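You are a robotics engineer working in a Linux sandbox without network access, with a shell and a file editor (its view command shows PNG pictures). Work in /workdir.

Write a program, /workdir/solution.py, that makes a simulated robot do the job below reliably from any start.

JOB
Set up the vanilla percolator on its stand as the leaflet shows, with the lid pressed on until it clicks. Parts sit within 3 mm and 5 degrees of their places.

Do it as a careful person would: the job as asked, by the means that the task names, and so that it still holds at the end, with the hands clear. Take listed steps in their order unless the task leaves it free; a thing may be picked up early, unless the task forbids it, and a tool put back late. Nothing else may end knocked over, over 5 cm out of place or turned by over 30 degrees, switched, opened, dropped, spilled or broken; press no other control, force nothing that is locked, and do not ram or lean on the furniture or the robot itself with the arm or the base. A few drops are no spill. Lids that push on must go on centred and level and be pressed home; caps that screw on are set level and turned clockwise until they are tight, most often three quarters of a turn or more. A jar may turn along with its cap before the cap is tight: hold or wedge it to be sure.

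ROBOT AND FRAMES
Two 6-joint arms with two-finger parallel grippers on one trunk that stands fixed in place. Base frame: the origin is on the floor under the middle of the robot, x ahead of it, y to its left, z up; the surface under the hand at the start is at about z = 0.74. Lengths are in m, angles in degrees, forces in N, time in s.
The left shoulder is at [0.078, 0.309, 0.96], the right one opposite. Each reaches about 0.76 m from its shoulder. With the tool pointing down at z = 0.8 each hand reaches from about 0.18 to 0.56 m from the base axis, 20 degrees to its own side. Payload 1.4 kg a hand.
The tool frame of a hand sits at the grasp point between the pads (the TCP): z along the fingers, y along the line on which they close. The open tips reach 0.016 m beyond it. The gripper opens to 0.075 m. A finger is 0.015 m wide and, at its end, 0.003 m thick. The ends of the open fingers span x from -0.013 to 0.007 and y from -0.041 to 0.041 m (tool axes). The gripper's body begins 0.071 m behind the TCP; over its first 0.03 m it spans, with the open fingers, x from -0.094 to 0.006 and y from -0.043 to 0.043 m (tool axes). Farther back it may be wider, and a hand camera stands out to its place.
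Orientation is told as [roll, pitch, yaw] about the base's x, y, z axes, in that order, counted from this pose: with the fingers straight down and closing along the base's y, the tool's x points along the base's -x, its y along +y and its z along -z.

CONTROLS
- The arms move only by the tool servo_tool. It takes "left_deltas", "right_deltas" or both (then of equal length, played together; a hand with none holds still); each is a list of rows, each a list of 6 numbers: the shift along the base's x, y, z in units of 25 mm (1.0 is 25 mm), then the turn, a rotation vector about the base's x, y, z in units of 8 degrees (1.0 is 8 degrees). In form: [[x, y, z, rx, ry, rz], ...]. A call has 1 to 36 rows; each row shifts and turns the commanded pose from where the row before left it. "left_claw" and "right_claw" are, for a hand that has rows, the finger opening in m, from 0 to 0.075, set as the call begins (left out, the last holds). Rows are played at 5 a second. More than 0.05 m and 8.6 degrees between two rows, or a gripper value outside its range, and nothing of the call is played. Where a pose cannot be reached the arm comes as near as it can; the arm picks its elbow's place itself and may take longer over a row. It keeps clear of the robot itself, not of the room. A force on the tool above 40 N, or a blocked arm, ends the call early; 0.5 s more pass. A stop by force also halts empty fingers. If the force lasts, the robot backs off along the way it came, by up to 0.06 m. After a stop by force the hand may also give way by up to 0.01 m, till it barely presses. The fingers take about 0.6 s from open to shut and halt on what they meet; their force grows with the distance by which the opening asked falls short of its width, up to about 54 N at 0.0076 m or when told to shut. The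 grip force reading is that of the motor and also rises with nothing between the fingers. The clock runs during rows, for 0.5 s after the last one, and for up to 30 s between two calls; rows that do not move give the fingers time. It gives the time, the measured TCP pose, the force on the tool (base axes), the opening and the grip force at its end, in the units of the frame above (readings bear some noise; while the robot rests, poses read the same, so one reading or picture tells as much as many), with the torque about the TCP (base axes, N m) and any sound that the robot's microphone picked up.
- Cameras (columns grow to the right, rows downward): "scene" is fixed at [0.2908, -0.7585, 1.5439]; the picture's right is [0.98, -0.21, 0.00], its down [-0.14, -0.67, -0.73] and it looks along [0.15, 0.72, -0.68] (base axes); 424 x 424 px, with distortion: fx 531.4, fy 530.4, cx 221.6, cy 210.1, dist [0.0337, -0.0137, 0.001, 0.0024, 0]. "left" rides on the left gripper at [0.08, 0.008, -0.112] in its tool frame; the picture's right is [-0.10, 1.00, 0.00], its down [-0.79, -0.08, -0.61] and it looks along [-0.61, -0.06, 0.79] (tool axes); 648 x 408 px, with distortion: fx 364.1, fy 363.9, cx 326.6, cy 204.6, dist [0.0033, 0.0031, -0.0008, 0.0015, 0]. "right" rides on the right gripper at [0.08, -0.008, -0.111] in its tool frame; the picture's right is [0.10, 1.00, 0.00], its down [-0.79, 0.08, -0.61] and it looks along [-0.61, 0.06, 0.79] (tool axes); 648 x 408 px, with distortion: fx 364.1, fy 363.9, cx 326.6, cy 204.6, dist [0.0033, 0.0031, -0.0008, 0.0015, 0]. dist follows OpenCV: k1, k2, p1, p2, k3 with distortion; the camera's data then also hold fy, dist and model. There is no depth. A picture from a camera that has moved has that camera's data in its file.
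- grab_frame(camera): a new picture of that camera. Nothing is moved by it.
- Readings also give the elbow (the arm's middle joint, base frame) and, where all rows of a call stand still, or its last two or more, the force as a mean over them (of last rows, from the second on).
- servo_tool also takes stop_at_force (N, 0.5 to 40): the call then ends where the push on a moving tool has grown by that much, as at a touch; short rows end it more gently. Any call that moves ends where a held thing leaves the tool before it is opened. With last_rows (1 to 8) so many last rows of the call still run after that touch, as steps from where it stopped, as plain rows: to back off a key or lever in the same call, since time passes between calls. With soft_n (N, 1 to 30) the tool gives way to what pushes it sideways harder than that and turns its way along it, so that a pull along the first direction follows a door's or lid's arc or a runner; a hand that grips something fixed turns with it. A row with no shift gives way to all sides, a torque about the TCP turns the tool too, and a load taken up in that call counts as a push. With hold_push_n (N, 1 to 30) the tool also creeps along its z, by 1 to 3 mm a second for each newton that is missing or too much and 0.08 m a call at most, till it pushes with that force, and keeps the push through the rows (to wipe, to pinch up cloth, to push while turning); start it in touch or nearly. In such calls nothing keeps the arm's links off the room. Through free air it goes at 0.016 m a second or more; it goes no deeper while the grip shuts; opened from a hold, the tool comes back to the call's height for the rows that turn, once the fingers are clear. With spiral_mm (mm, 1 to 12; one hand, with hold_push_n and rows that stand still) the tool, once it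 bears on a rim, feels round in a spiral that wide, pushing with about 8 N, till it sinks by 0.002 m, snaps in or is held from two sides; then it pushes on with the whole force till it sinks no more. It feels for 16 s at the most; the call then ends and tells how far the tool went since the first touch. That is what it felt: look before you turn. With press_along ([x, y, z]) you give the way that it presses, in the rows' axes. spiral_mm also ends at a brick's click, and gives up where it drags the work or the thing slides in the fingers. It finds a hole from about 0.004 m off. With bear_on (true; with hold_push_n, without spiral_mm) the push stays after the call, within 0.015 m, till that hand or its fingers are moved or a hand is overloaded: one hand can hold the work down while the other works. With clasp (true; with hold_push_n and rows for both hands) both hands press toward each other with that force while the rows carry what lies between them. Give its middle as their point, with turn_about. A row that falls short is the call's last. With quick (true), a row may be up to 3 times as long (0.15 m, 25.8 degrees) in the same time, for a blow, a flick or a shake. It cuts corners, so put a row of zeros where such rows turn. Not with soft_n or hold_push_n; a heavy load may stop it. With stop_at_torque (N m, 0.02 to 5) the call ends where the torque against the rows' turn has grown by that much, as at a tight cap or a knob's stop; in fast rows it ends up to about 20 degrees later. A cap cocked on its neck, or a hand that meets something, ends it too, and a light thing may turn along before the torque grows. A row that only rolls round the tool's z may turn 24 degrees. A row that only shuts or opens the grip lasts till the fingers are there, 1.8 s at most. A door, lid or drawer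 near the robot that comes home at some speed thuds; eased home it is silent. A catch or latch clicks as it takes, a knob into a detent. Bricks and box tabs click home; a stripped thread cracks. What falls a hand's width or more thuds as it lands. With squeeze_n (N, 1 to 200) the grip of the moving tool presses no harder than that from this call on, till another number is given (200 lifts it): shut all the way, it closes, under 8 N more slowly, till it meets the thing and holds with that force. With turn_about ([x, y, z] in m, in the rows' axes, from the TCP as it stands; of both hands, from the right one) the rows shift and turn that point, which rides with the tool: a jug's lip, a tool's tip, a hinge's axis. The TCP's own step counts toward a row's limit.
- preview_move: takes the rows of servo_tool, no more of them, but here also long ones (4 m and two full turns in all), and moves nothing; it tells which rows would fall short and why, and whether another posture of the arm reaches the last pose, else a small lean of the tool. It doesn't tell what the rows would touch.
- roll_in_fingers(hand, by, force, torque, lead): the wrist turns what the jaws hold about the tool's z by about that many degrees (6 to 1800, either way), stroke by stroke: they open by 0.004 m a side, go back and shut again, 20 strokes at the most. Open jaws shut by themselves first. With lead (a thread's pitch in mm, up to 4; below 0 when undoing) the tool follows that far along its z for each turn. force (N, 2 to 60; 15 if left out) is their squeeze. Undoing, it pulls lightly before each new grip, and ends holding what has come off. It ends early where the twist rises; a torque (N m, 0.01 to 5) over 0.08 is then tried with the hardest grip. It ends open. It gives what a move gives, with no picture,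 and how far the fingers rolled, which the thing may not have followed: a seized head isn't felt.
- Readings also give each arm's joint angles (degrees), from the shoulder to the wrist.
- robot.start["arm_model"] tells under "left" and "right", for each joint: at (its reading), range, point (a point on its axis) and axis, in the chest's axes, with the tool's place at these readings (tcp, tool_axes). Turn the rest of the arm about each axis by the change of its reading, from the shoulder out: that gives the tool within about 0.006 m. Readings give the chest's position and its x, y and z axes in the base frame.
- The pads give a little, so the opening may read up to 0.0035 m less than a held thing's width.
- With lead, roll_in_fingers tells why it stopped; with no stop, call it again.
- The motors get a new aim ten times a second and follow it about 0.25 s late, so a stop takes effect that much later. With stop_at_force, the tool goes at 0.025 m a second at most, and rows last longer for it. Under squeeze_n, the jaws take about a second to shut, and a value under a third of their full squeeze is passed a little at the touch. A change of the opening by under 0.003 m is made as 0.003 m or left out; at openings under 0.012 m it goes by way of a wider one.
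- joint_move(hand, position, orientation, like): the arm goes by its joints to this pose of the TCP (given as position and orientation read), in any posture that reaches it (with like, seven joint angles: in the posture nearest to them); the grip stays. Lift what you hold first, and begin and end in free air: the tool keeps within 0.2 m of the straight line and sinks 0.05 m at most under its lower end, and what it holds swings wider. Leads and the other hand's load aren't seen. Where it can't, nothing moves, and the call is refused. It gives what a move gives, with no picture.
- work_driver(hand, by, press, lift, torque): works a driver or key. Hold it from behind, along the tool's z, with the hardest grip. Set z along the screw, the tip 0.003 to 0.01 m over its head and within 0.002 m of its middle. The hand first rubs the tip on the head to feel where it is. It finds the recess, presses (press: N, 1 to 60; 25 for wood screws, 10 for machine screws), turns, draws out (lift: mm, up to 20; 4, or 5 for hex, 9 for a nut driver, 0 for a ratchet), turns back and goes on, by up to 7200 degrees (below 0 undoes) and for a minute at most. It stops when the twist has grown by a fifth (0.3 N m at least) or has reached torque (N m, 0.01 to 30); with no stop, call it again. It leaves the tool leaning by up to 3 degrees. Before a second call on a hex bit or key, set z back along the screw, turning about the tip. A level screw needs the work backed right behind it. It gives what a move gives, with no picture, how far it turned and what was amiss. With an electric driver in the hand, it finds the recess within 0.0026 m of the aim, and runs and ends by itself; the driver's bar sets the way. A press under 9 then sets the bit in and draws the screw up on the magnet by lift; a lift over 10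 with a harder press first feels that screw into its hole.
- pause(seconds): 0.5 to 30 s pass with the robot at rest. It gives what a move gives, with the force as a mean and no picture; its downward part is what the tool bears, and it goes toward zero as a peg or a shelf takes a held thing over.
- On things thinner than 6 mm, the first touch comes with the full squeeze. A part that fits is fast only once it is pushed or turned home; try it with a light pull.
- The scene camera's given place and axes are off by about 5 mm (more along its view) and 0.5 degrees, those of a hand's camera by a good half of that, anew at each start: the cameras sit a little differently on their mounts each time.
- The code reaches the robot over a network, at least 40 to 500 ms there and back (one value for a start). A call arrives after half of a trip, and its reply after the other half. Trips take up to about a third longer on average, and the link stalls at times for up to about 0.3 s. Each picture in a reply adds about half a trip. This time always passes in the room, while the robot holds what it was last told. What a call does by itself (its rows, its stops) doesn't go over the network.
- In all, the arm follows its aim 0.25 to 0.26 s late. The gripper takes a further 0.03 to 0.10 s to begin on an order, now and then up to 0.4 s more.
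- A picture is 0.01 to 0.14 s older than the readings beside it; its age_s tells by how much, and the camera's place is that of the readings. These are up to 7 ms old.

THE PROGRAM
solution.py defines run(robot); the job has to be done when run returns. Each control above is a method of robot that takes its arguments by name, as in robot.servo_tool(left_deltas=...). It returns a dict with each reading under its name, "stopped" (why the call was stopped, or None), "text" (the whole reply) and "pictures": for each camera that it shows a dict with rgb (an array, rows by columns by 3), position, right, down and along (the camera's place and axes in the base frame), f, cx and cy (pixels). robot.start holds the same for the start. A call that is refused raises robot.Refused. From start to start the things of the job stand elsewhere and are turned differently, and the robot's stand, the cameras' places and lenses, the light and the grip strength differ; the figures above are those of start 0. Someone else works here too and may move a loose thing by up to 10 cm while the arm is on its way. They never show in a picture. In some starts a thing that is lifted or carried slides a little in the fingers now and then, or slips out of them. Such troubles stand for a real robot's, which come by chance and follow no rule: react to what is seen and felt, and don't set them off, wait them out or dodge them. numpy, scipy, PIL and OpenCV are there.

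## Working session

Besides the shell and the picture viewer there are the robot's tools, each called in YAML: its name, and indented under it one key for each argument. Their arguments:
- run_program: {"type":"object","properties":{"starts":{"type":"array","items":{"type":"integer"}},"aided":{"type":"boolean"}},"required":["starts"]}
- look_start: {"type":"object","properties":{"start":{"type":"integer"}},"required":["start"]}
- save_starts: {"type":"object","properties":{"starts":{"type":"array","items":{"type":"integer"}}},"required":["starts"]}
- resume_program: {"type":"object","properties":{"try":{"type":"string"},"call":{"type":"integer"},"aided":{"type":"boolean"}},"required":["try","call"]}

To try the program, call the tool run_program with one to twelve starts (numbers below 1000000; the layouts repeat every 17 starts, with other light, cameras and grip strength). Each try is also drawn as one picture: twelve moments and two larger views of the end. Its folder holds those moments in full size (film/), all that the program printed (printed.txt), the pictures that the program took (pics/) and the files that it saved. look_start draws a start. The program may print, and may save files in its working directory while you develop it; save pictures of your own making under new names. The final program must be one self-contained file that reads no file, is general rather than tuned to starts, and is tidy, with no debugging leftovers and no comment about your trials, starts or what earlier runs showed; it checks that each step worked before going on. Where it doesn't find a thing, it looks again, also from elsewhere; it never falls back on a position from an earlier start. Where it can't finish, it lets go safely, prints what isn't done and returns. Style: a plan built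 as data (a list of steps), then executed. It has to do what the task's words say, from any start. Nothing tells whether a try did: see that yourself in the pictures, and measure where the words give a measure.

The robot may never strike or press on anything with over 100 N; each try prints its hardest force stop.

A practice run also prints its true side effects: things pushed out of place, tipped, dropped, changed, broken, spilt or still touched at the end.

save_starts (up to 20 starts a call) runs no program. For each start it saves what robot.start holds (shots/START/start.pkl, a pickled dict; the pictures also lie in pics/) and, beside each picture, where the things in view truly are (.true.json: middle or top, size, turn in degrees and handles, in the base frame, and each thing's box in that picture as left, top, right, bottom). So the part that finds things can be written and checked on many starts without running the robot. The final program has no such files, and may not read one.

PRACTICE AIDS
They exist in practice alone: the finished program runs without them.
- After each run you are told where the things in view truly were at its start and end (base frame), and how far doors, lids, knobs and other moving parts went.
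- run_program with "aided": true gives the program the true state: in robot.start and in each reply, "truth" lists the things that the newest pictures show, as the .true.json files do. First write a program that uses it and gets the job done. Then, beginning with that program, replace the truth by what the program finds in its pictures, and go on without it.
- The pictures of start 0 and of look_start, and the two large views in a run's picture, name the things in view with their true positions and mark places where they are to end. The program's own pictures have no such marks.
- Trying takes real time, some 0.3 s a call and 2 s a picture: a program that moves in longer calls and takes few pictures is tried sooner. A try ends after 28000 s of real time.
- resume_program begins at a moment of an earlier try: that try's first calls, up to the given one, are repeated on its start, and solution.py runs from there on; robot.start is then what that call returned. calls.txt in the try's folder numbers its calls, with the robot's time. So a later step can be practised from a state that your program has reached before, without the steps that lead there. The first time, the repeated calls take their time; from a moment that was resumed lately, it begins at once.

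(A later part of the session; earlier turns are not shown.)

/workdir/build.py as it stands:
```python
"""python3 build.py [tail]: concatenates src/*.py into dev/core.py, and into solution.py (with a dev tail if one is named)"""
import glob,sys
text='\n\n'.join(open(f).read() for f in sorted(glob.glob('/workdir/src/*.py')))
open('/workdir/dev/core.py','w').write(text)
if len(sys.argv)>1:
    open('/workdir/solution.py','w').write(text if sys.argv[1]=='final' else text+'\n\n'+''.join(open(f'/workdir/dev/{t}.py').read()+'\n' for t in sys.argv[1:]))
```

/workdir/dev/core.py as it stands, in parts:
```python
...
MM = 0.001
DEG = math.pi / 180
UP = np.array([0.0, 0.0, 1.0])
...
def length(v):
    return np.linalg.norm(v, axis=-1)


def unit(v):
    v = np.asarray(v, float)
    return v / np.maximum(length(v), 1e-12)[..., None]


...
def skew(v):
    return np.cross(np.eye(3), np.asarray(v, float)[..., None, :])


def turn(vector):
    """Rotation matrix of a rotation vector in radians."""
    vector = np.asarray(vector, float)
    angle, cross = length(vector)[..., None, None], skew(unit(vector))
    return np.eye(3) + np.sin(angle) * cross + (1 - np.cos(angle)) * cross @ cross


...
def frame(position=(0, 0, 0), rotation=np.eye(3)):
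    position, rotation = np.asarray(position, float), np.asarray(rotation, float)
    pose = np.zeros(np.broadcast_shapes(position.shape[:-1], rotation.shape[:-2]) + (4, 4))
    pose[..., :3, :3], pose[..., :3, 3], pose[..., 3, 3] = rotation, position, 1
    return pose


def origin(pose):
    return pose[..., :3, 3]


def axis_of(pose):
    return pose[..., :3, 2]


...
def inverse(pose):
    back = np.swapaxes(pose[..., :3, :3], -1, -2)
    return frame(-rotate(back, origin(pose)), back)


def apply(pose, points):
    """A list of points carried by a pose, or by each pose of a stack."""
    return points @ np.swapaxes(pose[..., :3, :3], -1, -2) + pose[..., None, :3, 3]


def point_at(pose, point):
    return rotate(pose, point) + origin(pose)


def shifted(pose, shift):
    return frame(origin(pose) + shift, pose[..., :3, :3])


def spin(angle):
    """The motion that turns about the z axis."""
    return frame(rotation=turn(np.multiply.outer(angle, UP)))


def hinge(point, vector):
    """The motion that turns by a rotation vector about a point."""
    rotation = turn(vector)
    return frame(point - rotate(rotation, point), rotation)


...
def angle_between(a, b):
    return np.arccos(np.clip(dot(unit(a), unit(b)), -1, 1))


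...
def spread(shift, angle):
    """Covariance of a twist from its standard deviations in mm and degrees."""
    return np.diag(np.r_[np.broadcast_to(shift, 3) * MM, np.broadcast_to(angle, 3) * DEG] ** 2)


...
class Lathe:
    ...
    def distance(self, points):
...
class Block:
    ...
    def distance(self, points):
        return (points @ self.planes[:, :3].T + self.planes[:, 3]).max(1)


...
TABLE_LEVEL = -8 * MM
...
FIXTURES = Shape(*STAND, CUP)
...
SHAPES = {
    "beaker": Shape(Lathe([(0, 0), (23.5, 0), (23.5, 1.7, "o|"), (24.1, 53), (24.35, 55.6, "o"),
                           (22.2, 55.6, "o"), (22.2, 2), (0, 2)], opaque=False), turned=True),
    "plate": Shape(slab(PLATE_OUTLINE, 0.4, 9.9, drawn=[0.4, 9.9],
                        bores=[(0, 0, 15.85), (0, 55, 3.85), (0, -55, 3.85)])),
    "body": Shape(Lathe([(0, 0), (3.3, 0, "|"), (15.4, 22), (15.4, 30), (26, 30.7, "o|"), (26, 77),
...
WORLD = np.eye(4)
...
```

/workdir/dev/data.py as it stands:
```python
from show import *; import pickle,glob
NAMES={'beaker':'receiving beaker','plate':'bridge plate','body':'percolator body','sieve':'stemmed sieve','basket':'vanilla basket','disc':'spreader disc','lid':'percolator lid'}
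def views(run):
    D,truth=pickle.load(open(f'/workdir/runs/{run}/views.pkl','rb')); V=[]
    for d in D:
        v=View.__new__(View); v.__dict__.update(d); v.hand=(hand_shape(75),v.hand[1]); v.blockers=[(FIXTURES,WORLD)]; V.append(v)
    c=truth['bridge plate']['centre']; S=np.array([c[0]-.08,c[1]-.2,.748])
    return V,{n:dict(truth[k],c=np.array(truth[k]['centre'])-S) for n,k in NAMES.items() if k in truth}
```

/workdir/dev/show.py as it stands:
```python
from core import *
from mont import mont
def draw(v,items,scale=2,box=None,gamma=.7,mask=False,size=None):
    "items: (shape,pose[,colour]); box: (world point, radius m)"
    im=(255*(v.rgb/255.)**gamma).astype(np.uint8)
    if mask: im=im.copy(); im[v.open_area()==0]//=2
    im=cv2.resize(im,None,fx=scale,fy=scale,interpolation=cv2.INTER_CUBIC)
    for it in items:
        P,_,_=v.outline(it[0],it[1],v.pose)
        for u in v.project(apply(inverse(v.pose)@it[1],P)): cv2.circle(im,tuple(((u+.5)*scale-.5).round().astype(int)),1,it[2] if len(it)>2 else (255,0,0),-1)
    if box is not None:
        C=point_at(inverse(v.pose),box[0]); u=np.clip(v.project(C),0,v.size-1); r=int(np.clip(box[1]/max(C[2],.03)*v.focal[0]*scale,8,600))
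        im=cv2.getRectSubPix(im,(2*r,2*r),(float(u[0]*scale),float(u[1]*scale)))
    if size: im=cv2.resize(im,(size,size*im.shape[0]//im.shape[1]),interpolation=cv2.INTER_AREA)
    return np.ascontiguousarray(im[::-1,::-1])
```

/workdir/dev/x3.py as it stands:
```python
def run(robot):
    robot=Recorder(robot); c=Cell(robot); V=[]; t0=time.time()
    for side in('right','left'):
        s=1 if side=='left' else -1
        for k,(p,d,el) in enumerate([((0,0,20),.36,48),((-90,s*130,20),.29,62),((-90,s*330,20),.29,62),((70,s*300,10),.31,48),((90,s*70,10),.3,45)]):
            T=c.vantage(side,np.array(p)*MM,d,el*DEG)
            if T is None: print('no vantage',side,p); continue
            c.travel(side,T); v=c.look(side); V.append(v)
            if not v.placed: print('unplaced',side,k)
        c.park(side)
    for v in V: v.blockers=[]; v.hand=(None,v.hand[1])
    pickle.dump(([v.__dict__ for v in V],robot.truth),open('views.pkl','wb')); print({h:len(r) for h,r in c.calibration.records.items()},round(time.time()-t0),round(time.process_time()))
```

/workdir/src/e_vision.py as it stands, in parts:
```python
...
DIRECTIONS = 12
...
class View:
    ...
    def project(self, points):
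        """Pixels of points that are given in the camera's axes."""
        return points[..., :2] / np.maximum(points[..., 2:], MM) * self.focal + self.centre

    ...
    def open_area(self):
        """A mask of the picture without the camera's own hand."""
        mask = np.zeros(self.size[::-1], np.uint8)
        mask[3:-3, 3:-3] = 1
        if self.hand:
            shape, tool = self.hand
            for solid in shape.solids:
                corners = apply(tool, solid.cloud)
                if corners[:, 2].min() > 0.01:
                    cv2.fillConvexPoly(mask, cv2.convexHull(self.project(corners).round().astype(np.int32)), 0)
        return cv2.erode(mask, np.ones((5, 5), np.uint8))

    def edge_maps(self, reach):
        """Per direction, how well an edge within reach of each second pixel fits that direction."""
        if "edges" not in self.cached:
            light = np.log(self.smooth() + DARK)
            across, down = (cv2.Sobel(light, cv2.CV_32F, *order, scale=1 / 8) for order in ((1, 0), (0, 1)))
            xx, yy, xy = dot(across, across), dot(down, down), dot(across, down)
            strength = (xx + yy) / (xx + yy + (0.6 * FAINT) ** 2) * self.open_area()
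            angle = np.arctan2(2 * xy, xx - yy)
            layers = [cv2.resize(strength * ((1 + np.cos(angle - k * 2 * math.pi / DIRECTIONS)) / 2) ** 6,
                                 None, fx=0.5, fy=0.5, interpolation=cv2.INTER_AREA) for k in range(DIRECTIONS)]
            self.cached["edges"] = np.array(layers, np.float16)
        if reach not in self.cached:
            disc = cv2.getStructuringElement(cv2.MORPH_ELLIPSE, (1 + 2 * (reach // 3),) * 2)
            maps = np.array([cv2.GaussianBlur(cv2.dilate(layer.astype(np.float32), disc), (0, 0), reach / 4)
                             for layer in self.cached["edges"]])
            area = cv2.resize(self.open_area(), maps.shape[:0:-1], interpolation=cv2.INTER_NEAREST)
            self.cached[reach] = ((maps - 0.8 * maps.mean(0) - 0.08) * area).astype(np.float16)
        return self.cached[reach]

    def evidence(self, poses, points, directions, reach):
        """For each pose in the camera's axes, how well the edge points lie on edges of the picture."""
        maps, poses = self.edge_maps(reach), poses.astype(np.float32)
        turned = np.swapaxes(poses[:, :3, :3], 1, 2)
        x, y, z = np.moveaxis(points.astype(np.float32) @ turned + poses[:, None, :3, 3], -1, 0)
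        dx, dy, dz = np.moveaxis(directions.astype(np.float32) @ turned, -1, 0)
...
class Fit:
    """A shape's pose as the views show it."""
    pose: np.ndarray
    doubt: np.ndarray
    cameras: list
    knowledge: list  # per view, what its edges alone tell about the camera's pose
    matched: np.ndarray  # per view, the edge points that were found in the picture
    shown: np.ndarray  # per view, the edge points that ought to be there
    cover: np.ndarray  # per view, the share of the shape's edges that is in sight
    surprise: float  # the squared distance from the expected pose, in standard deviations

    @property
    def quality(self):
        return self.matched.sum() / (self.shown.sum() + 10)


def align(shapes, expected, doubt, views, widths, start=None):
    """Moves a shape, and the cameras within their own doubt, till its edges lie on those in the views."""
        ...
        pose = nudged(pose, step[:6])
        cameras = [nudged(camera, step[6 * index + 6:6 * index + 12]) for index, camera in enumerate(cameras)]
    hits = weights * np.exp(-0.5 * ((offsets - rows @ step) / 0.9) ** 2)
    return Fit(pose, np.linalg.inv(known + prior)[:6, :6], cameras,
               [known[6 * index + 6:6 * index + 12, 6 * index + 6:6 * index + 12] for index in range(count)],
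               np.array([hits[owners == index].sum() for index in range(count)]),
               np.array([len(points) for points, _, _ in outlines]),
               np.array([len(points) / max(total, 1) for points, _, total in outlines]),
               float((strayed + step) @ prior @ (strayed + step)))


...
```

View /workdir/pics/m.png

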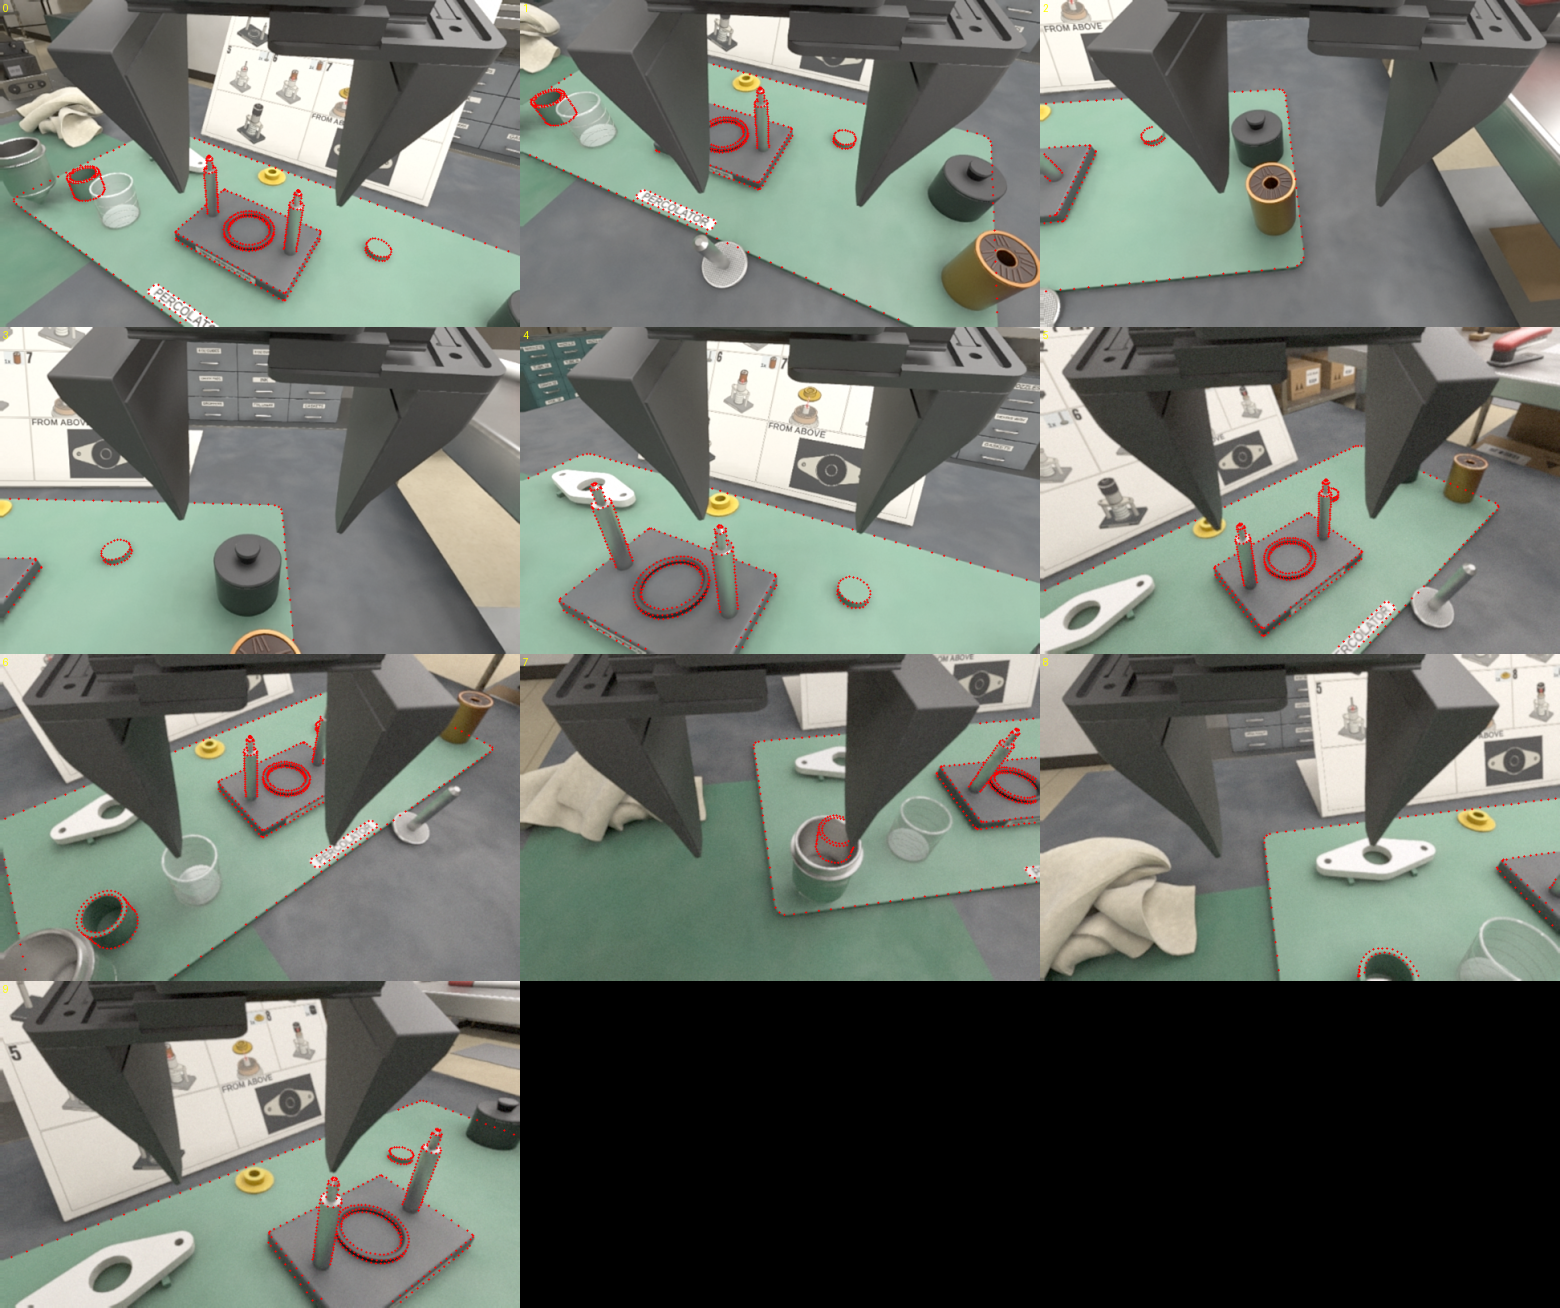

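```bash
cd /workdir; python3 - <<'EOF'
p='dev/x3.py'; s=open(p).read()
s=s.replace("((-90,s*130,20),.29,62),((-90,s*330,20),.29,62),((70,s*300,10),.31,48)","((-140,s*110,20),.29,70),((-140,s*320,20),.29,70),((-30,s*230,20),.31,55),((70,s*320,10),.31,48)")
s=s.replace("round(time.process_time()))","round(time.process_time()),__import__('resource').getrusage(0).ru_maxrss//1000)")
open(p,'w').write(s)
EOF
python3 build.py rec x3
```

```text
(no output)
```

run_program:
  starts: [34,35,36,37,38,39,40,41,42]
  aided: true

```text
start 34: the program ran to its end; ended at 54 s after 26 calls; force stops 0; side effects: none; picture: runs/010_start34/film.png
truly, at the start (base frame, m): receiving beaker middle [0.451, 0.122, 0.776], turned 178.0 degrees; bridge plate middle [0.59, 0.16, 0.76], turned -90.0 degrees; percolator body middle [0.41, 0.236, 0.793], turned 57.0 degrees; stemmed sieve middle [0.363, -0.121, 0.784], turned 8.0 degrees; vanilla basket middle [0.445, -0.334, 0.78], turned 131.0 degrees; spreader disc middle [0.641, 0.0, 0.754], turned 124.0 degrees; percolator lid middle [0.542, -0.32, 0.776], turned 77.0 degrees; tape dispenser middle [0.3, -0.6, 0.936], turned 90.0 degrees; stapler arm middle [0.51, -0.609, 0.941], turned to -0.0 degrees (shut 0.0, open 9.0); stapler middle [0.51, -0.61, 0.916], turned 80.0 degrees; cheesecloth middle [0.58, 0.459, 0.768], its own corners [[0.564, 0.44, 0.749], [0.523, 0.351, 0.744], [0.556, 0.523, 0.77], [0.62, 0.607, 0.741]], 21% lying open; packing slip middle [0.37, -0.87, 0.9], turned 90.0 degrees
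truly, at the end (base frame, m): receiving beaker middle [0.451, 0.122, 0.776], turned 178.0 degrees; bridge plate middle [0.59, 0.16, 0.76], turned -90.0 degrees; percolator body middle [0.41, 0.236, 0.793], turned 57.0 degrees; stemmed sieve middle [0.363, -0.121, 0.784], turned 8.0 degrees; vanilla basket middle [0.445, -0.334, 0.78], turned 131.0 degrees; spreader disc middle [0.641, 0.0, 0.754], turned 124.0 degrees; percolator lid middle [0.542, -0.32, 0.776], turned 77.0 degrees; tape dispenser middle [0.3, -0.6, 0.936], turned 90.0 degrees; stapler middle [0.51, -0.61, 0.916], turned 80.0 degrees; stapler arm middle [0.51, -0.609, 0.941], turned to -0.0 degrees (shut 0.0, open 9.0); cheesecloth middle [0.58, 0.459, 0.768], its own corners [[0.564, 0.44, 0.749], [0.523, 0.351, 0.744], [0.556, 0.523, 0.77], [0.62, 0.607, 0.741]], 21% lying open; percolator stand middle [0.51, -0.04, 0.799], turned -90.0 degrees; percolator board middle [0.53, -0.04, 0.76], turned -90.0 degrees
truly, parts that move: stapler arm turns from 0 (shut) to 9 (open) degrees: -0 at the start, -0 to -0 on the way, -0 at the end
{'left': 6, 'right': 6} 50 6 206

start 35: the program ran to its end; ended at 57 s after 26 calls; force stops 0; side effects: none; picture: runs/010_start35/film.png
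truly, at the start (base frame, m): receiving beaker middle [0.434, 0.072, 0.776], turned -51.0 degrees; bridge plate middle [0.59, 0.11, 0.76], turned -90.0 degrees; percolator body middle [0.414, 0.275, 0.767], turned -14.0 degrees; stemmed sieve middle [0.534, -0.263, 0.789], turned 32.0 degrees; vanilla basket middle [0.493, -0.375, 0.78], turned 95.0 degrees; spreader disc middle [0.607, -0.066, 0.754], turned -31.0 degrees; percolator lid middle [0.647, -0.414, 0.774], turned 72.0 degrees; tape dispenser middle [0.3, -0.65, 0.936], turned 90.0 degrees; stapler arm middle [0.51, -0.659, 0.941], turned to -0.0 degrees (shut 0.0, open 9.0); cheesecloth middle [0.58, 0.409, 0.768], its own corners [[0.564, 0.39, 0.749], [0.523, 0.301, 0.744], [0.556, 0.473, 0.77], [0.62, 0.557, 0.741]], 21% lying open
truly, at the end (base frame, m): receiving beaker middle [0.434, 0.072, 0.776], turned -51.0 degrees; bridge plate middle [0.59, 0.11, 0.76], turned -90.0 degrees; percolator body middle [0.414, 0.275, 0.767], turned -14.0 degrees; stemmed sieve middle [0.534, -0.263, 0.789], turned 32.0 degrees; vanilla basket middle [0.493, -0.375, 0.78], turned 95.0 degrees; spreader disc middle [0.607, -0.066, 0.754], turned -31.0 degrees; percolator lid middle [0.647, -0.414, 0.774], turned 72.0 degrees; cheesecloth middle [0.58, 0.409, 0.768], its own corners [[0.564, 0.39, 0.749], [0.523, 0.301, 0.744], [0.556, 0.473, 0.77], [0.62, 0.557, 0.741]], 21% lying open; percolator stand middle [0.51, -0.09, 0.799], turned -90.0 degrees; stapler middle [0.51, -0.66, 0.916], turned 80.0 degrees; stapler arm middle [0.51, -0.659, 0.941], turned to -0.0 degrees (shut 0.0, open 9.0); percolator board middle [0.53, -0.09, 0.76], turned -90.0 degrees
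truly, parts that move: stapler arm turns from 0 (shut) to 9 (open) degrees: -0 at the start, -0 to -0 on the way, -0 at the end
{'left': 6, 'right': 6} 52 6 206

start 36: the program ran to its end; ended at 51 s after 26 calls; force stops 0; side effects: none; picture: runs/010_start36/film.png
truly, at the start (base frame, m): receiving beaker middle [0.399, 0.129, 0.776], turned 25.0 degrees; bridge plate middle [0.59, 0.21, 0.76], turned -90.0 degrees; percolator body middle [0.382, 0.243, 0.785], turned 157.0 degrees; stemmed sieve middle [0.401, -0.092, 0.789], turned -166.0 degrees; vanilla basket middle [0.341, -0.283, 0.761], turned 89.0 degrees; spreader disc middle [0.661, 0.121, 0.754], turned -172.0 degrees; percolator lid middle [0.472, -0.262, 0.776], turned -63.0 degrees; tape dispenser middle [0.3, -0.55, 0.936], turned 90.0 degrees; stapler arm middle [0.51, -0.559, 0.941], turned to -0.0 degrees (shut 0.0, open 9.0); stapler middle [0.51, -0.56, 0.916], turned 80.0 degrees; cheesecloth middle [0.58, 0.509, 0.768], its own corners [[0.564, 0.49, 0.749], [0.523, 0.401, 0.744], [0.556, 0.573, 0.77], [0.62, 0.657, 0.741]], 21% lying open; packing slip middle [0.37, -0.82, 0.9], turned 90.0 degrees
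truly, at the end (base frame, m): receiving beaker middle [0.399, 0.129, 0.776], turned 25.0 degrees; bridge plate middle [0.59, 0.21, 0.76], turned -90.0 degrees; percolator body middle [0.382, 0.243, 0.785], turned 157.0 degrees; stemmed sieve middle [0.401, -0.092, 0.789], turned -166.0 degrees; vanilla basket middle [0.341, -0.283, 0.761], turned 89.0 degrees; spreader disc middle [0.661, 0.121, 0.754], turned -172.0 degrees; percolator lid middle [0.472, -0.262, 0.776], turned -63.0 degrees; tape dispenser middle [0.3, -0.55, 0.936], turned 90.0 degrees; stapler middle [0.51, -0.56, 0.916], turned 80.0 degrees; stapler arm middle [0.51, -0.559, 0.941], turned to -0.0 degrees (shut 0.0, open 9.0); cheesecloth middle [0.58, 0.509, 0.768], its own corners [[0.564, 0.49, 0.749], [0.523, 0.401, 0.744], [0.556, 0.573, 0.77], [0.62, 0.657, 0.741]], 21% lying open; percolator stand middle [0.51, 0.01, 0.799], turned -90.0 degrees; percolator board middle [0.53, 0.01, 0.76], turned -90.0 degrees
truly, parts that move: stapler arm turns from 0 (shut) to 9 (open) degrees: -0 at the start, -0 to -0 on the way, -0 at the end
{'left': 6, 'right': 6} 51 6 207

start 37: the program ran to its end; ended at 56 s after 26 calls; force stops 0; side effects: none; picture: runs/010_start37/film.png
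truly, at the start (base frame, m): receiving beaker middle [0.375, 0.049, 0.773], turned -174.0 degrees; bridge plate middle [0.59, 0.06, 0.76], turned -90.0 degrees; percolator body middle [0.501, 0.261, 0.767], turned -162.0 degrees; stemmed sieve middle [0.413, -0.282, 0.789], turned 104.0 degrees; vanilla basket middle [0.542, -0.385, 0.78], turned -118.0 degrees; spreader disc middle [0.592, -0.262, 0.76], turned -108.0 degrees; percolator lid middle [0.647, -0.424, 0.776], turned 34.0 degrees; tape dispenser middle [0.3, -0.7, 0.936], turned 90.0 degrees; cheesecloth middle [0.581, 0.359, 0.767], its own corners [[0.564, 0.341, 0.749], [0.528, 0.252, 0.741], [0.557, 0.423, 0.77], [0.62, 0.507, 0.741]], 21% lying open; stapler middle [0.51, -0.71, 0.916], turned 80.0 degrees; stapler arm middle [0.51, -0.709, 0.941], turned to -0.0 degrees (shut 0.0, open 9.0)
truly, at the end (base frame, m): bridge plate middle [0.59, 0.06, 0.76], turned -90.0 degrees; percolator body middle [0.501, 0.261, 0.767], turned -162.0 degrees; stemmed sieve middle [0.413, -0.282, 0.789], turned 104.0 degrees; vanilla basket middle [0.542, -0.385, 0.78], turned -118.0 degrees; spreader disc middle [0.592, -0.262, 0.76], turned -108.0 degrees; percolator lid middle [0.647, -0.424, 0.776], turned 34.0 degrees; cheesecloth middle [0.581, 0.359, 0.767], its own corners [[0.564, 0.341, 0.749], [0.528, 0.252, 0.741], [0.557, 0.423, 0.77], [0.62, 0.507, 0.741]], 21% lying open; percolator stand middle [0.51, -0.14, 0.799], turned -90.0 degrees; percolator board middle [0.53, -0.14, 0.76], turned -90.0 degrees; tape dispenser middle [0.3, -0.7, 0.936], turned 90.0 degrees; stapler middle [0.51, -0.71, 0.916], turned 80.0 degrees; stapler arm middle [0.51, -0.709, 0.941], turned to -0.0 degrees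 (shut 0.0, open 9.0)
truly, parts that move: stapler arm turns from 0 (shut) to 9 (open) degrees: -0 at the start, -0 to -0 on the way, -0 at the end
{'left': 6, 'right': 6} 54 6 206

start 38: the program ran to its end; ended at 54 s after 26 calls; force stops 0; side effects: none; picture: runs/010_start38/film.png
truly, at the start (base frame, m): receiving beaker middle [0.397, 0.077, 0.776], turned 32.0 degrees; bridge plate middle [0.59, 0.11, 0.76], turned -90.0 degrees; percolator body middle [0.349, 0.161, 0.767], turned -96.0 degrees; stemmed sieve middle [0.415, -0.184, 0.789], turned 66.0 degrees; vanilla basket middle [0.414, -0.462, 0.762], turned 8.0 degrees; spreader disc middle [0.646, -0.07, 0.754], turned -147.0 degrees; percolator lid middle [0.602, -0.343, 0.776], turned 39.0 degrees; cheesecloth middle [0.58, 0.409, 0.768], its own corners [[0.564, 0.39, 0.749], [0.523, 0.301, 0.744], [0.556, 0.473, 0.77], [0.62, 0.557, 0.741]], 21% lying open; percolator stand middle [0.51, -0.09, 0.799], turned -90.0 degrees; percolator board middle [0.53, -0.09, 0.76], turned -90.0 degrees; tape dispenser middle [0.3, -0.65, 0.936], turned 90.0 degrees
truly, at the end (base frame, m): bridge plate middle [0.59, 0.11, 0.76], turned -90.0 degrees; percolator body middle [0.349, 0.161, 0.767], turned -96.0 degrees; stemmed sieve middle [0.415, -0.184, 0.789], turned 66.0 degrees; vanilla basket middle [0.414, -0.462, 0.762], turned 8.0 degrees; spreader disc middle [0.646, -0.07, 0.754], turned -147.0 degrees; percolator lid middle [0.602, -0.343, 0.776], turned 39.0 degrees; tape dispenser middle [0.3, -0.65, 0.936], turned 90.0 degrees; cheesecloth middle [0.58, 0.409, 0.768], its own corners [[0.564, 0.39, 0.749], [0.523, 0.301, 0.744], [0.556, 0.473, 0.77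], [0.62, 0.557, 0.741]], 21% lying open; percolator stand middle [0.51, -0.09, 0.799], turned -90.0 degrees; stapler middle [0.51, -0.66, 0.916], turned 80.0 degrees; stapler arm middle [0.51, -0.659, 0.941], turned to -0.0 degrees (shut 0.0, open 9.0); percolator board middle [0.53, -0.09, 0.76], turned -90.0 degrees
truly, parts that move: stapler arm turns from 0 (shut) to 9 (open) degrees: -0 at the start, -0 to -0 on the way, -0 at the end
{'left': 6, 'right': 6} 52 6 206

start 39: the program ran to its end; ended at 57 s after 26 calls; force stops 0; side effects: none; picture: runs/010_start39/film.png
truly, at the start (base frame, m): receiving beaker middle [0.478, 0.172, 0.776], turned 41.0 degrees; bridge plate middle [0.64, 0.21, 0.76], turned -90.0 degrees; percolator body middle [0.473, 0.284, 0.793], turned -157.0 degrees; stemmed sieve middle [0.457, -0.133, 0.789], turned -42.0 degrees; vanilla basket middle [0.462, -0.263, 0.78], turned 95.0 degrees; spreader disc middle [0.7, 0.021, 0.754], turned 150.0 degrees; percolator lid middle [0.569, -0.295, 0.776], turned -33.0 degrees; tape dispenser middle [0.35, -0.55, 0.936], turned 90.0 degrees; stapler arm middle [0.56, -0.559, 0.941], turned to -0.0 degrees (shut 0.0, open 9.0); stapler middle [0.56, -0.56, 0.916], turned 80.0 degrees; packing slip middle [0.42, -0.82, 0.9], turned 90.0 degrees; cheesecloth middle [0.63, 0.509, 0.768], its own corners [[0.614, 0.49, 0.749], [0.573, 0.401, 0.744], [0.606, 0.573, 0.77], [0.67, 0.657, 0.741]], 21% lying open
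truly, at the end (base frame, m): receiving beaker middle [0.478, 0.172, 0.776], turned 41.0 degrees; bridge plate middle [0.64, 0.21, 0.76], turned -90.0 degrees; percolator body middle [0.473, 0.284, 0.793], turned -157.0 degrees; stemmed sieve middle [0.457, -0.133, 0.789], turned -42.0 degrees; vanilla basket middle [0.462, -0.263, 0.78], turned 95.0 degrees; spreader disc middle [0.7, 0.021, 0.754], turned 150.0 degrees; percolator lid middle [0.569, -0.295, 0.776], turned -33.0 degrees; tape dispenser middle [0.35, -0.55, 0.936], turned 90.0 degrees; stapler middle [0.56, -0.56, 0.916], turned 80.0 degrees; stapler arm middle [0.56, -0.559, 0.941], turned to -0.0 degrees (shut 0.0, open 9.0); cheesecloth middle [0.63, 0.509, 0.768], its own corners [[0.614, 0.49, 0.749], [0.573, 0.401, 0.744], [0.606, 0.573, 0.77], [0.67, 0.657, 0.741]], 21% lying open; percolator stand middle [0.56, 0.01, 0.799], turned -90.0 degrees
truly, parts that move: stapler arm turns from 0 (shut) to 9 (open) degrees: -0 at the start, -0 to -0 on the way, -0 at the end
{'left': 6, 'right': 6} 51 6 207

start 40: the program ran to its end; ended at 54 s after 26 calls; force stops 0; side effects: none; picture: runs/010_start40/film.png
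truly, at the start (base frame, m): receiving beaker middle [0.484, 0.055, 0.776], turned 87.0 degrees; bridge plate middle [0.59, 0.06, 0.76], turned -90.0 degrees; percolator body middle [0.398, 0.08, 0.793], turned -126.0 degrees; stemmed sieve middle [0.41, -0.261, 0.789], turned 88.0 degrees; vanilla basket middle [0.495, -0.347, 0.78], turned -178.0 degrees; spreader disc middle [0.538, -0.256, 0.754], turned -176.0 degrees; percolator lid middle [0.59, -0.431, 0.776], turned 77.0 degrees; tape dispenser middle [0.3, -0.7, 0.936], turned 90.0 degrees; cheesecloth middle [0.58, 0.359, 0.768], its own corners [[0.564, 0.34, 0.749], [0.523, 0.251, 0.744], [0.556, 0.423, 0.77], [0.62, 0.507, 0.741]], 21% lying open; stapler middle [0.51, -0.71, 0.916], turned 80.0 degrees; stapler arm middle [0.51, -0.709, 0.941], turned to -0.0 degrees (shut 0.0, open 9.0)
truly, at the end (base frame, m): receiving beaker middle [0.484, 0.055, 0.776], turned 87.0 degrees; bridge plate middle [0.59, 0.06, 0.76], turned -90.0 degrees; percolator body middle [0.398, 0.08, 0.793], turned -126.0 degrees; stemmed sieve middle [0.41, -0.261, 0.789], turned 88.0 degrees; vanilla basket middle [0.495, -0.347, 0.78], turned -178.0 degrees; spreader disc middle [0.538, -0.256, 0.754], turned -176.0 degrees; percolator lid middle [0.59, -0.431, 0.776], turned 77.0 degrees; cheesecloth middle [0.58, 0.359, 0.768], its own corners [[0.564, 0.34, 0.749], [0.523, 0.251, 0.744], [0.556, 0.423, 0.77], [0.62, 0.507, 0.741]], 21% lying open; percolator stand middle [0.51, -0.14, 0.799], turned -90.0 degrees; percolator board middle [0.53, -0.14, 0.76], turned -90.0 degrees; tape dispenser middle [0.3, -0.7, 0.936], turned 90.0 degrees; stapler middle [0.51, -0.71, 0.916], turned 80.0 degrees; stapler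 arm middle [0.51, -0.709, 0.941], turned to -0.0 degrees (shut 0.0, open 9.0)
truly, parts that move: stapler arm turns from 0 (shut) to 9 (open) degrees: -0 at the start, -0 to -0 on the way, -0 at the end
{'left': 6, 'right': 6} 50 6 198

start 41: the program ran to its end; ended at 53 s after 26 calls; force stops 0; side effects: none; picture: runs/010_start41/film.png
truly, at the start (base frame, m): receiving beaker middle [0.527, 0.291, 0.774], turned -125.0 degrees; bridge plate middle [0.59, 0.16, 0.76], turned -90.0 degrees; percolator body middle [0.437, 0.277, 0.793], turned 16.0 degrees; stemmed sieve middle [0.406, -0.139, 0.789], turned 51.0 degrees; vanilla basket middle [0.425, -0.29, 0.78], turned -141.0 degrees; spreader disc middle [0.625, -0.151, 0.754], turned 86.0 degrees; percolator lid middle [0.538, -0.296, 0.776], turned 81.0 degrees; tape dispenser middle [0.3, -0.6, 0.936], turned 90.0 degrees; stapler arm middle [0.51, -0.609, 0.941], turned to -0.0 degrees (shut 0.0, open 9.0); stapler middle [0.51, -0.61, 0.916], turned 80.0 degrees; cheesecloth middle [0.58, 0.459, 0.768], its own corners [[0.564, 0.44, 0.749], [0.523, 0.351, 0.744], [0.556, 0.523, 0.77], [0.62, 0.607, 0.741]], 21% lying open
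truly, at the end (base frame, m): receiving beaker middle [0.527, 0.291, 0.774], turned -125.0 degrees; bridge plate middle [0.59, 0.16, 0.76], turned -90.0 degrees; percolator body middle [0.437, 0.277, 0.793], turned 16.0 degrees; stemmed sieve middle [0.406, -0.139, 0.789], turned 51.0 degrees; vanilla basket middle [0.425, -0.29, 0.78], turned -141.0 degrees; spreader disc middle [0.625, -0.151, 0.754], turned 86.0 degrees; percolator lid middle [0.538, -0.296, 0.776], turned 81.0 degrees; tape dispenser middle [0.3, -0.6, 0.936], turned 90.0 degrees; stapler middle [0.51, -0.61, 0.916], turned 80.0 degrees; stapler arm middle [0.51, -0.609, 0.941], turned to -0.0 degrees (shut 0.0, open 9.0); cheesecloth middle [0.58, 0.459, 0.768], its own corners [[0.564, 0.44, 0.749], [0.523, 0.351, 0.744], [0.556, 0.523, 0.77], [0.62, 0.607, 0.741]], 21% lying open; percolator stand middle [0.51, -0.04, 0.799], turned -90.0 degrees; percolator board middle [0.53, -0.04, 0.76], turned -90.0 degrees
truly, parts that move: stapler arm turns from 0 (shut) to 9 (open) degrees: -0 at the start, -0 to -0 on the way, -0 at the end
{'left': 6, 'right': 6} 50 6 199

start 42: the program ran to its end; ended at 50 s after 26 calls; force stops 0; side effects: none; picture: runs/010_start42/film.png
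truly, at the start (base frame, m): receiving beaker middle [0.425, 0.294, 0.773], turned 149.0 degrees; bridge plate middle [0.59, 0.16, 0.76], turned -90.0 degrees; percolator body middle [0.484, 0.089, 0.793], turned -114.0 degrees; stemmed sieve middle [0.41, -0.001, 0.789], turned 95.0 degrees; vanilla basket middle [0.401, -0.283, 0.78], turned -138.0 degrees; spreader disc middle [0.55, -0.155, 0.754], turned -80.0 degrees; percolator lid middle [0.544, -0.224, 0.776], turned 89.0 degrees; percolator stand middle [0.51, -0.04, 0.799], turned -90.0 degrees; cheesecloth middle [0.58, 0.459, 0.768], its own corners [[0.564, 0.44, 0.749], [0.523, 0.351, 0.744], [0.556, 0.523, 0.77], [0.62, 0.607, 0.741]], 21% lying open; percolator board middle [0.53, -0.04, 0.76], turned -90.0 degrees; tape dispenser middle [0.3, -0.6, 0.936], turned 90.0 degrees
truly, at the end (base frame, m): receiving beaker middle [0.425, 0.294, 0.773], turned 149.0 degrees; bridge plate middle [0.59, 0.16, 0.76], turned -90.0 degrees; percolator body middle [0.484, 0.089, 0.793], turned -114.0 degrees; stemmed sieve middle [0.41, -0.001, 0.789], turned 95.0 degrees; vanilla basket middle [0.401, -0.283, 0.78], turned -138.0 degrees; spreader disc middle [0.55, -0.155, 0.754], turned -80.0 degrees; percolator lid middle [0.544, -0.224, 0.776], turned 89.0 degrees; tape dispenser middle [0.3, -0.6, 0.936], turned 90.0 degrees; stapler middle [0.51, -0.61, 0.916], turned 80.0 degrees; stapler arm middle [0.51, -0.609, 0.941], turned to -0.0 degrees (shut 0.0, open 9.0); cheesecloth middle [0.58, 0.459, 0.768], its own corners [[0.564, 0.44, 0.749], [0.523, 0.351, 0.744], [0.556, 0.523, 0.77], [0.62, 0.607, 0.741]], 21% lying open; percolator stand middle [0.51, -0.04, 0.799], turned -90.0 degrees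; percolator board middle [0.53, -0.04, 0.76], turned -90.0 degrees
truly, parts that move: stapler arm turns from 0 (shut) to 9 (open) degrees: -0 at the start, -0 to -0 on the way, -0 at the end
{'left': 6, 'right': 6} 48 6 198
```

```bash
cd /workdir; cat > src/f2_find.py <<'EOF'
# ---------------------------------------------------------------- finding the parts

RESTING_TILTS = {"beaker": (0, 18, 90, 180), "plate": (0,), "body": (0, 86, 180), "sieve": (0, 18, 102),
                 "basket": (0, 15, 90, 180), "disc": (0, 18, 138, 180), "lid": (0, 14, 90, 180)}
WORK_AREA = np.array([(-290, -450), (200, 460)]) * MM
GRID = 8 * MM


def middle_of(name, pose):
    return point_at(pose, SHAPES[name].middle)


def ground_level(places):
    """The height of the board or the table under places (x, y)."""
    outside = (abs(places[..., :2] - [20 * MM, 0]) - [140 * MM, 320 * MM]).max(-1)
    return TABLE_LEVEL * np.clip(0.5 + outside / (30 * MM), 0, 1)


def resting_poses(name, places):
    """Per way in which a part can rest, its poses with its middle over the places."""
    shape, poses = SHAPES[name], []
    for tilt in RESTING_TILTS[name]:
        count = 12 if not shape.turned else 1 if tilt in (0, 180) else 6 if tilt < 30 else 10 if tilt > 120 else 20
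        for heading in np.arange(count) * (2 if shape.turned else 1) * math.pi / count:
            rotation = turn(UP * heading) @ turn([0, tilt * DEG, 0])
            height = -((shape.cloud - shape.middle) @ rotation.T)[:, 2].min() + (4 * MM if name == "plate" else 0)
            poses.append(frame(np.c_[places, ground_level(places) + height] - rotation @ shape.middle, rotation))
    return np.array(poses)


def weigh(name, poses, views, reach):
    """How well the part at each of the poses agrees with the edges in the views."""
    shape, total = SHAPES[name], np.zeros(len(poses))
    sketches = np.array([shape.sketch(index) for index in range(-15, 16)]) if shape.turned else None
    for view in views:
        seen = inverse(view.pose) @ poses
        middles = point_at(seen, shape.middle)
        inside = (middles[:, 2] > 0.06) & (abs(view.project(middles) - view.size / 2) < view.size / 2 + 10).all(1)
        for batch in np.array_split(np.flatnonzero(inside), 1 + inside.sum() // 4000) if inside.any() else ():
            if shape.turned:
                eye = origin(inverse(seen[batch])) - shape.middle
                sketch = sketches[np.rint(np.arcsin(unit(eye)[:, 2]) / shape.SKETCH_STEP).astype(int) + 15]
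                total[batch] += view.evidence(seen[batch] @ spin(np.arctan2(eye[:, 1], eye[:, 0])),
                                              sketch[:, 0], sketch[:, 1], reach)
            else:
                total[batch] += view.evidence(seen[batch], *shape.sketch(15), reach)
    return total


def about_middle(name, shift, angle):
    """Covariance of a part's pose when its middle may shift (mm) and it may turn about that (degrees)."""
    shape, carry = SHAPES[name], np.eye(6)
    carry[:3, 3:] = skew(shape.middle)
    angle = np.broadcast_to(angle, 3) * [1, 1, 0 if shape.turned else 1]
    return carry @ spread(shift, angle) @ carry.T


def polish(name, poses, views, rounds, random):
    """Lets each of the poses climb to better agreement with the views."""
    shape = SHAPES[name]
    for reach, shift, angle in rounds:
        twists = random.normal(size=(len(poses), 60, 6)) * np.repeat([shift * MM, angle * DEG], 3)
        twists[:, 0] = 0
        trials = poses[:, None] @ shifted(hinge(shape.middle, twists[..., 3:]), twists[..., :3])
        merits = weigh(name, trials.reshape(-1, 4, 4), views, reach).reshape(trials.shape[:2])
        poses = trials[np.arange(len(poses)), merits.argmax(1)]
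    return poses[np.argsort(-merits.max(1))]


def distinct(name, poses, count):
    chosen, middles = [], middle_of(name, poses)
    for index in range(len(poses)):
        alike = (length(middles[chosen] - middles[index]) < 14 * MM) \
            & (angle_between(axis_of(poses[chosen]), axis_of(poses[index])) < 25 * DEG)
        if not alike.any():
            chosen.append(index)
            if len(chosen) == count:
                break
    return poses[chosen]


def busy_places(name, views, area, taken):
    """Places in the area where the views show edges that may belong to the part."""
    places = np.mgrid[area[0, 0]:area[1, 0]:GRID, area[0, 1]:area[1, 1]:GRID].reshape(2, -1).T
    points = np.c_[places, np.full(len(places), 22 * MM if SHAPES[name].radius > 30 * MM else 5 * MM)]
    busy, seen = np.zeros(len(places)), np.zeros(len(places))
    for view in views:
        local = apply(inverse(view.pose), points)
        pixels = view.project(local)
        inside = np.flatnonzero((local[:, 2] > 0.06) & ((pixels > 0) & (pixels < view.size - 1)).all(1))
        columns, rows = pixels[inside].astype(int).T
        free = view.open_area()[rows, columns] > 0
        busy[inside] += free * view.variety()[rows // 2, columns // 2]
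        seen[inside] += free
    merit = busy / (seen + 0.3)
    for shape, pose in taken:
        merit[shape.distance(apply(inverse(pose), points), 10 * MM) < 8 * MM] = 0
    order = np.argsort(-merit)[:1400]
    return places[order[merit[order] > 0]]


def facing(name, pose, views):
    """The views in which a part at this pose lies in the picture, nearest first."""
    middles = [point_at(inverse(view.pose), middle_of(name, pose)) for view in views]
    inside = [(length(middle), index) for index, (view, middle) in enumerate(zip(views, middles))
              if middle[2] > 0.05 and (abs(view.project(middle) - view.size / 2) < view.size / 2 + 10).all()]
    return [views[index] for _, index in sorted(inside)]


def candidates(name, views, area=WORK_AREA, taken=(), count=5):
    """Fits of the likeliest poses of a part that rests somewhere in the area."""
    places = busy_places(name, views, area, taken)
    if len(places) == 0:
        return []
    random = np.random.default_rng(0)
    poses = resting_poses(name, places).reshape(-1, 4, 4)
    poses = distinct(name, poses[np.argsort(-weigh(name, poses, views, 9))[:3000]], 40)
    poses = distinct(name, polish(name, poses, views, [(9, 3, 6), (6, 2, 4)], random), 16)
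    poses = distinct(name, polish(name, poses, views, [(6, 1.5, 3), (3, 1, 2), (3, 0.7, 1.5)], random), count)
    fits = []
    for pose in poses:
        near = facing(name, pose, views)[:4]
        if near:
            fits.append(align(SHAPES[name], pose, about_middle(name, 3, 6), near, [2.5, 2.5, 1.5, 1, 1]))
            fits[-1].views = near
    return fits
EOF
python3 - <<'EOF'
p='/workdir/src/e_vision.py'; s=open(p).read()
s=s.replace('''    def edge_maps(self, reach):
        """Per direction, how well an edge within reach of each second pixel fits that direction."""
        if "edges" not in self.cached:''','''    def edge_layers(self):
        """Per direction, how clearly an edge of that direction runs through each second pixel."""
        if "edges" not in self.cached:''')
s=s.replace('''            self.cached["edges"] = np.array(layers, np.float16)
        if reach not in self.cached:
''','''            self.cached["edges"] = np.array(layers, np.float16)
        return self.cached["edges"]

    def variety(self):
        """How much the edges round each second pixel run in all directions, as those of a part do."""
        if "variety" not in self.cached:
            layers = [cv2.blur(layer.astype(np.float32), (35, 35)) for layer in self.edge_layers()]
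            self.cached["variety"] = np.sort(layers, 0)[:DIRECTIONS // 2].mean(0)
        return self.cached["variety"]

    def edge_maps(self, reach):
        """Per direction, how well the edges within reach of each second pixel fit that direction."""
        if reach not in self.cached:
''')
s=s.replace('for layer in self.cached["edges"]])','for layer in self.edge_layers()])')
s=s.replace('''        """A mask of the picture without the camera's own hand."""
        mask = np.zeros''','''        """A mask of the picture without the camera's own hand."""
        if "open" in self.cached:
            return self.cached["open"]
        mask = np.zeros''').replace("        return cv2.erode(mask, np.ones((5, 5), np.uint8))",'''        return self.cached.setdefault("open", cv2.erode(mask, np.ones((5, 5), np.uint8)))''')
s=s.replace('''    surprise: float  # the squared distance from the expected pose, in standard deviations
''','''    surprise: float  # the squared distance from the expected pose, in standard deviations
    views: list
''').replace("float((strayed + step) @ prior @ (strayed + step)))","float((strayed + step) @ prior @ (strayed + step)), views)")
open(p,'w').write(s)
p='/workdir/src/f2_find.py'; s=open(p).read()
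s=s.replace("            fits[-1].views = near\n","")
open(p,'w').write(s)
EOF
python3 build.py; cd dev; export OMP_NUM_THREADS=1 OPENBLAS_NUM_THREADS=1; cat > t7.py <<'EOF'
from data import *; import sys,time
for run in sys.argv[1:]:
    V,T=views(run); print(run)
    for n in SHAPES:
        t=time.time(); F=candidates(n,V,taken=[(FIXTURES,WORLD)]); o=[]
        for f in F[:4]:
            e=length(middle_of(n,f.pose)-T[n]['c'])*1e3; o.append('%s%3.0fmm t%3.0f q%.2f m%4.0f c%.1f'%('*' if e<4 else ' ',e,angle_between(axis_of(f.pose),UP)/DEG,f.quality,f.matched.sum(),f.cover.sum()))
        print(' %-6s t%2d %.1fs'%(n,T[n]['tilt'],time.time()-t),' |'.join(o))
EOF
python3 t7.py 010_start34 010_start37 010_start38
```

```text
010_start34
 beaker t 0 1.8s  150mm t 39 q0.42 m 266 c4.0 | 226mm t179 q0.41 m 211 c3.2 |*  0mm t  0 q0.68 m 267 c2.4 | 458mm t  5 q0.49 m 278 c3.6
 plate  t 0 0.6s  252mm t 38 q0.52 m 316 c3.7 | 187mm t 38 q0.48 m 273 c3.5 | 205mm t 38 q0.49 m 282 c3.6 | 112mm t 38 q0.56 m 207 c2.8
 body   t 0 0.9s  569mm t172 q0.48 m 266 c3.6 |*  0mm t  0 q0.68 m 400 c3.0 | 255mm t 59 q0.36 m 199 c3.3 | 276mm t 64 q0.32 m 166 c3.4
 sieve  t11 1.0s  473mm t 38 q0.48 m 177 c3.5 | 352mm t 37 q0.48 m 171 c3.5 | 447mm t 40 q0.29 m 104 c3.3 | 342mm t 37 q0.45 m 185 c3.8
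 basket t 0 1.0s *  1mm t179 q0.86 m 331 c3.6 |*  1mm t  1 q0.88 m 441 c3.5 | 101mm t  3 q0.36 m 168 c3.2 | 466mm t 39 q0.48 m 225 c3.9
 disc   t 0 0.8s   61mm t 38 q0.70 m 212 c4.0 | 147mm t146 q0.65 m 217 c3.3 |  49mm t143 q0.63 m 221 c3.9 | 138mm t 32 q0.55 m 184 c3.2
 lid    t 0 1.0s *  1mm t  0 q0.82 m 370 c3.5 |  13mm t177 q0.64 m 329 c3.4 |   5mm t 81 q0.41 m 216 c3.4 |   9mm t 86 q0.43 m 195 c3.5
010_start37
 beaker t16 1.8s  383mm t 38 q0.40 m 212 c3.3 | 374mm t167 q0.27 m 137 c3.2 |*  1mm t 16 q0.77 m 433 c3.5 |*  3mm t163 q0.62 m 351 c3.6
 plate  t 0 0.6s  315mm t 34 q0.44 m 268 c3.6 | 131mm t 38 q0.45 m 238 c2.9 | 146mm t 38 q0.45 m 225 c2.7 | 123mm t 38 q0.47 m 260 c3.1
 body   t86 0.9s  698mm t171 q0.42 m 196 c2.9 | 538mm t177 q0.22 m 119 c3.4 | 646mm t173 q0.28 m 106 c2.4 | 250mm t163 q0.32 m 153 c3.6
 sieve  t 0 1.1s  304mm t 35 q0.49 m 203 c4.0 | 273mm t 39 q0.30 m 125 c4.0 |*  0mm t  0 q0.79 m 353 c3.7 | 280mm t 39 q0.29 m 125 c4.0
 basket t 0 1.1s *  1mm t179 q0.85 m 224 c2.4 |*  1mm t  1 q0.86 m 302 c2.4 | 131mm t 38 q0.36 m 128 c3.2 | 466mm t163 q0.55 m 212 c3.6
 disc   t16 0.9s   10mm t165 q0.60 m 154 c3.3 | 282mm t 36 q0.68 m 178 c2.6 | 286mm t142 q0.30 m  97 c3.1 | 290mm t128 q0.37 m 136 c3.8
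 lid    t 0 1.1s   13mm t179 q0.62 m 261 c2.8 |*  1mm t  1 q0.78 m 275 c2.8 |  12mm t178 q0.42 m 175 c2.7 |   4mm t 78 q0.44 m 192 c2.8
010_start38
 beaker t 0 1.8s  201mm t 40 q0.44 m 264 c3.8 | 172mm t102 q0.42 m 171 c2.5 | 183mm t 40 q0.47 m 284 c3.8 | 196mm t102 q0.39 m 165 c2.7
 plate  t 0 0.6s  319mm t 38 q0.34 m 221 c3.6 | 159mm t 33 q0.59 m 324 c3.0 | 334mm t 36 q0.50 m 199 c3.3 | 365mm t 36 q0.56 m 288 c2.8
 body   t86 0.9s  562mm t171 q0.44 m 232 c3.3 | 557mm t165 q0.37 m 191 c3.3 | 263mm t 60 q0.42 m 315 c3.7 | 102mm t175 q0.34 m 173 c3.5
 sieve  t 0 1.0s *  0mm t  0 q0.81 m 367 c3.7 | 372mm t 41 q0.37 m 101 c2.5 | 300mm t 36 q0.55 m 178 c3.1 | 286mm t 40 q0.34 m 151 c3.9
 basket t89 1.0s  539mm t177 q0.46 m 176 c3.5 | 356mm t102 q0.44 m 168 c2.9 | 539mm t  5 q0.46 m 233 c3.5 | 340mm t 99 q0.35 m 123 c2.6
 disc   t 0 0.8s  155mm t 36 q0.61 m 192 c3.1 |  52mm t142 q0.56 m 195 c3.9 |  58mm t 40 q0.63 m 223 c3.8 |  64mm t 38 q0.66 m 222 c4.0
 lid    t 0 1.0s *  1mm t  1 q0.83 m 339 c3.2 |  13mm t179 q0.64 m 309 c3.2 | 161mm t 36 q0.63 m 211 c2.7 | 307mm t 75 q0.32 m 109 c2.6
```

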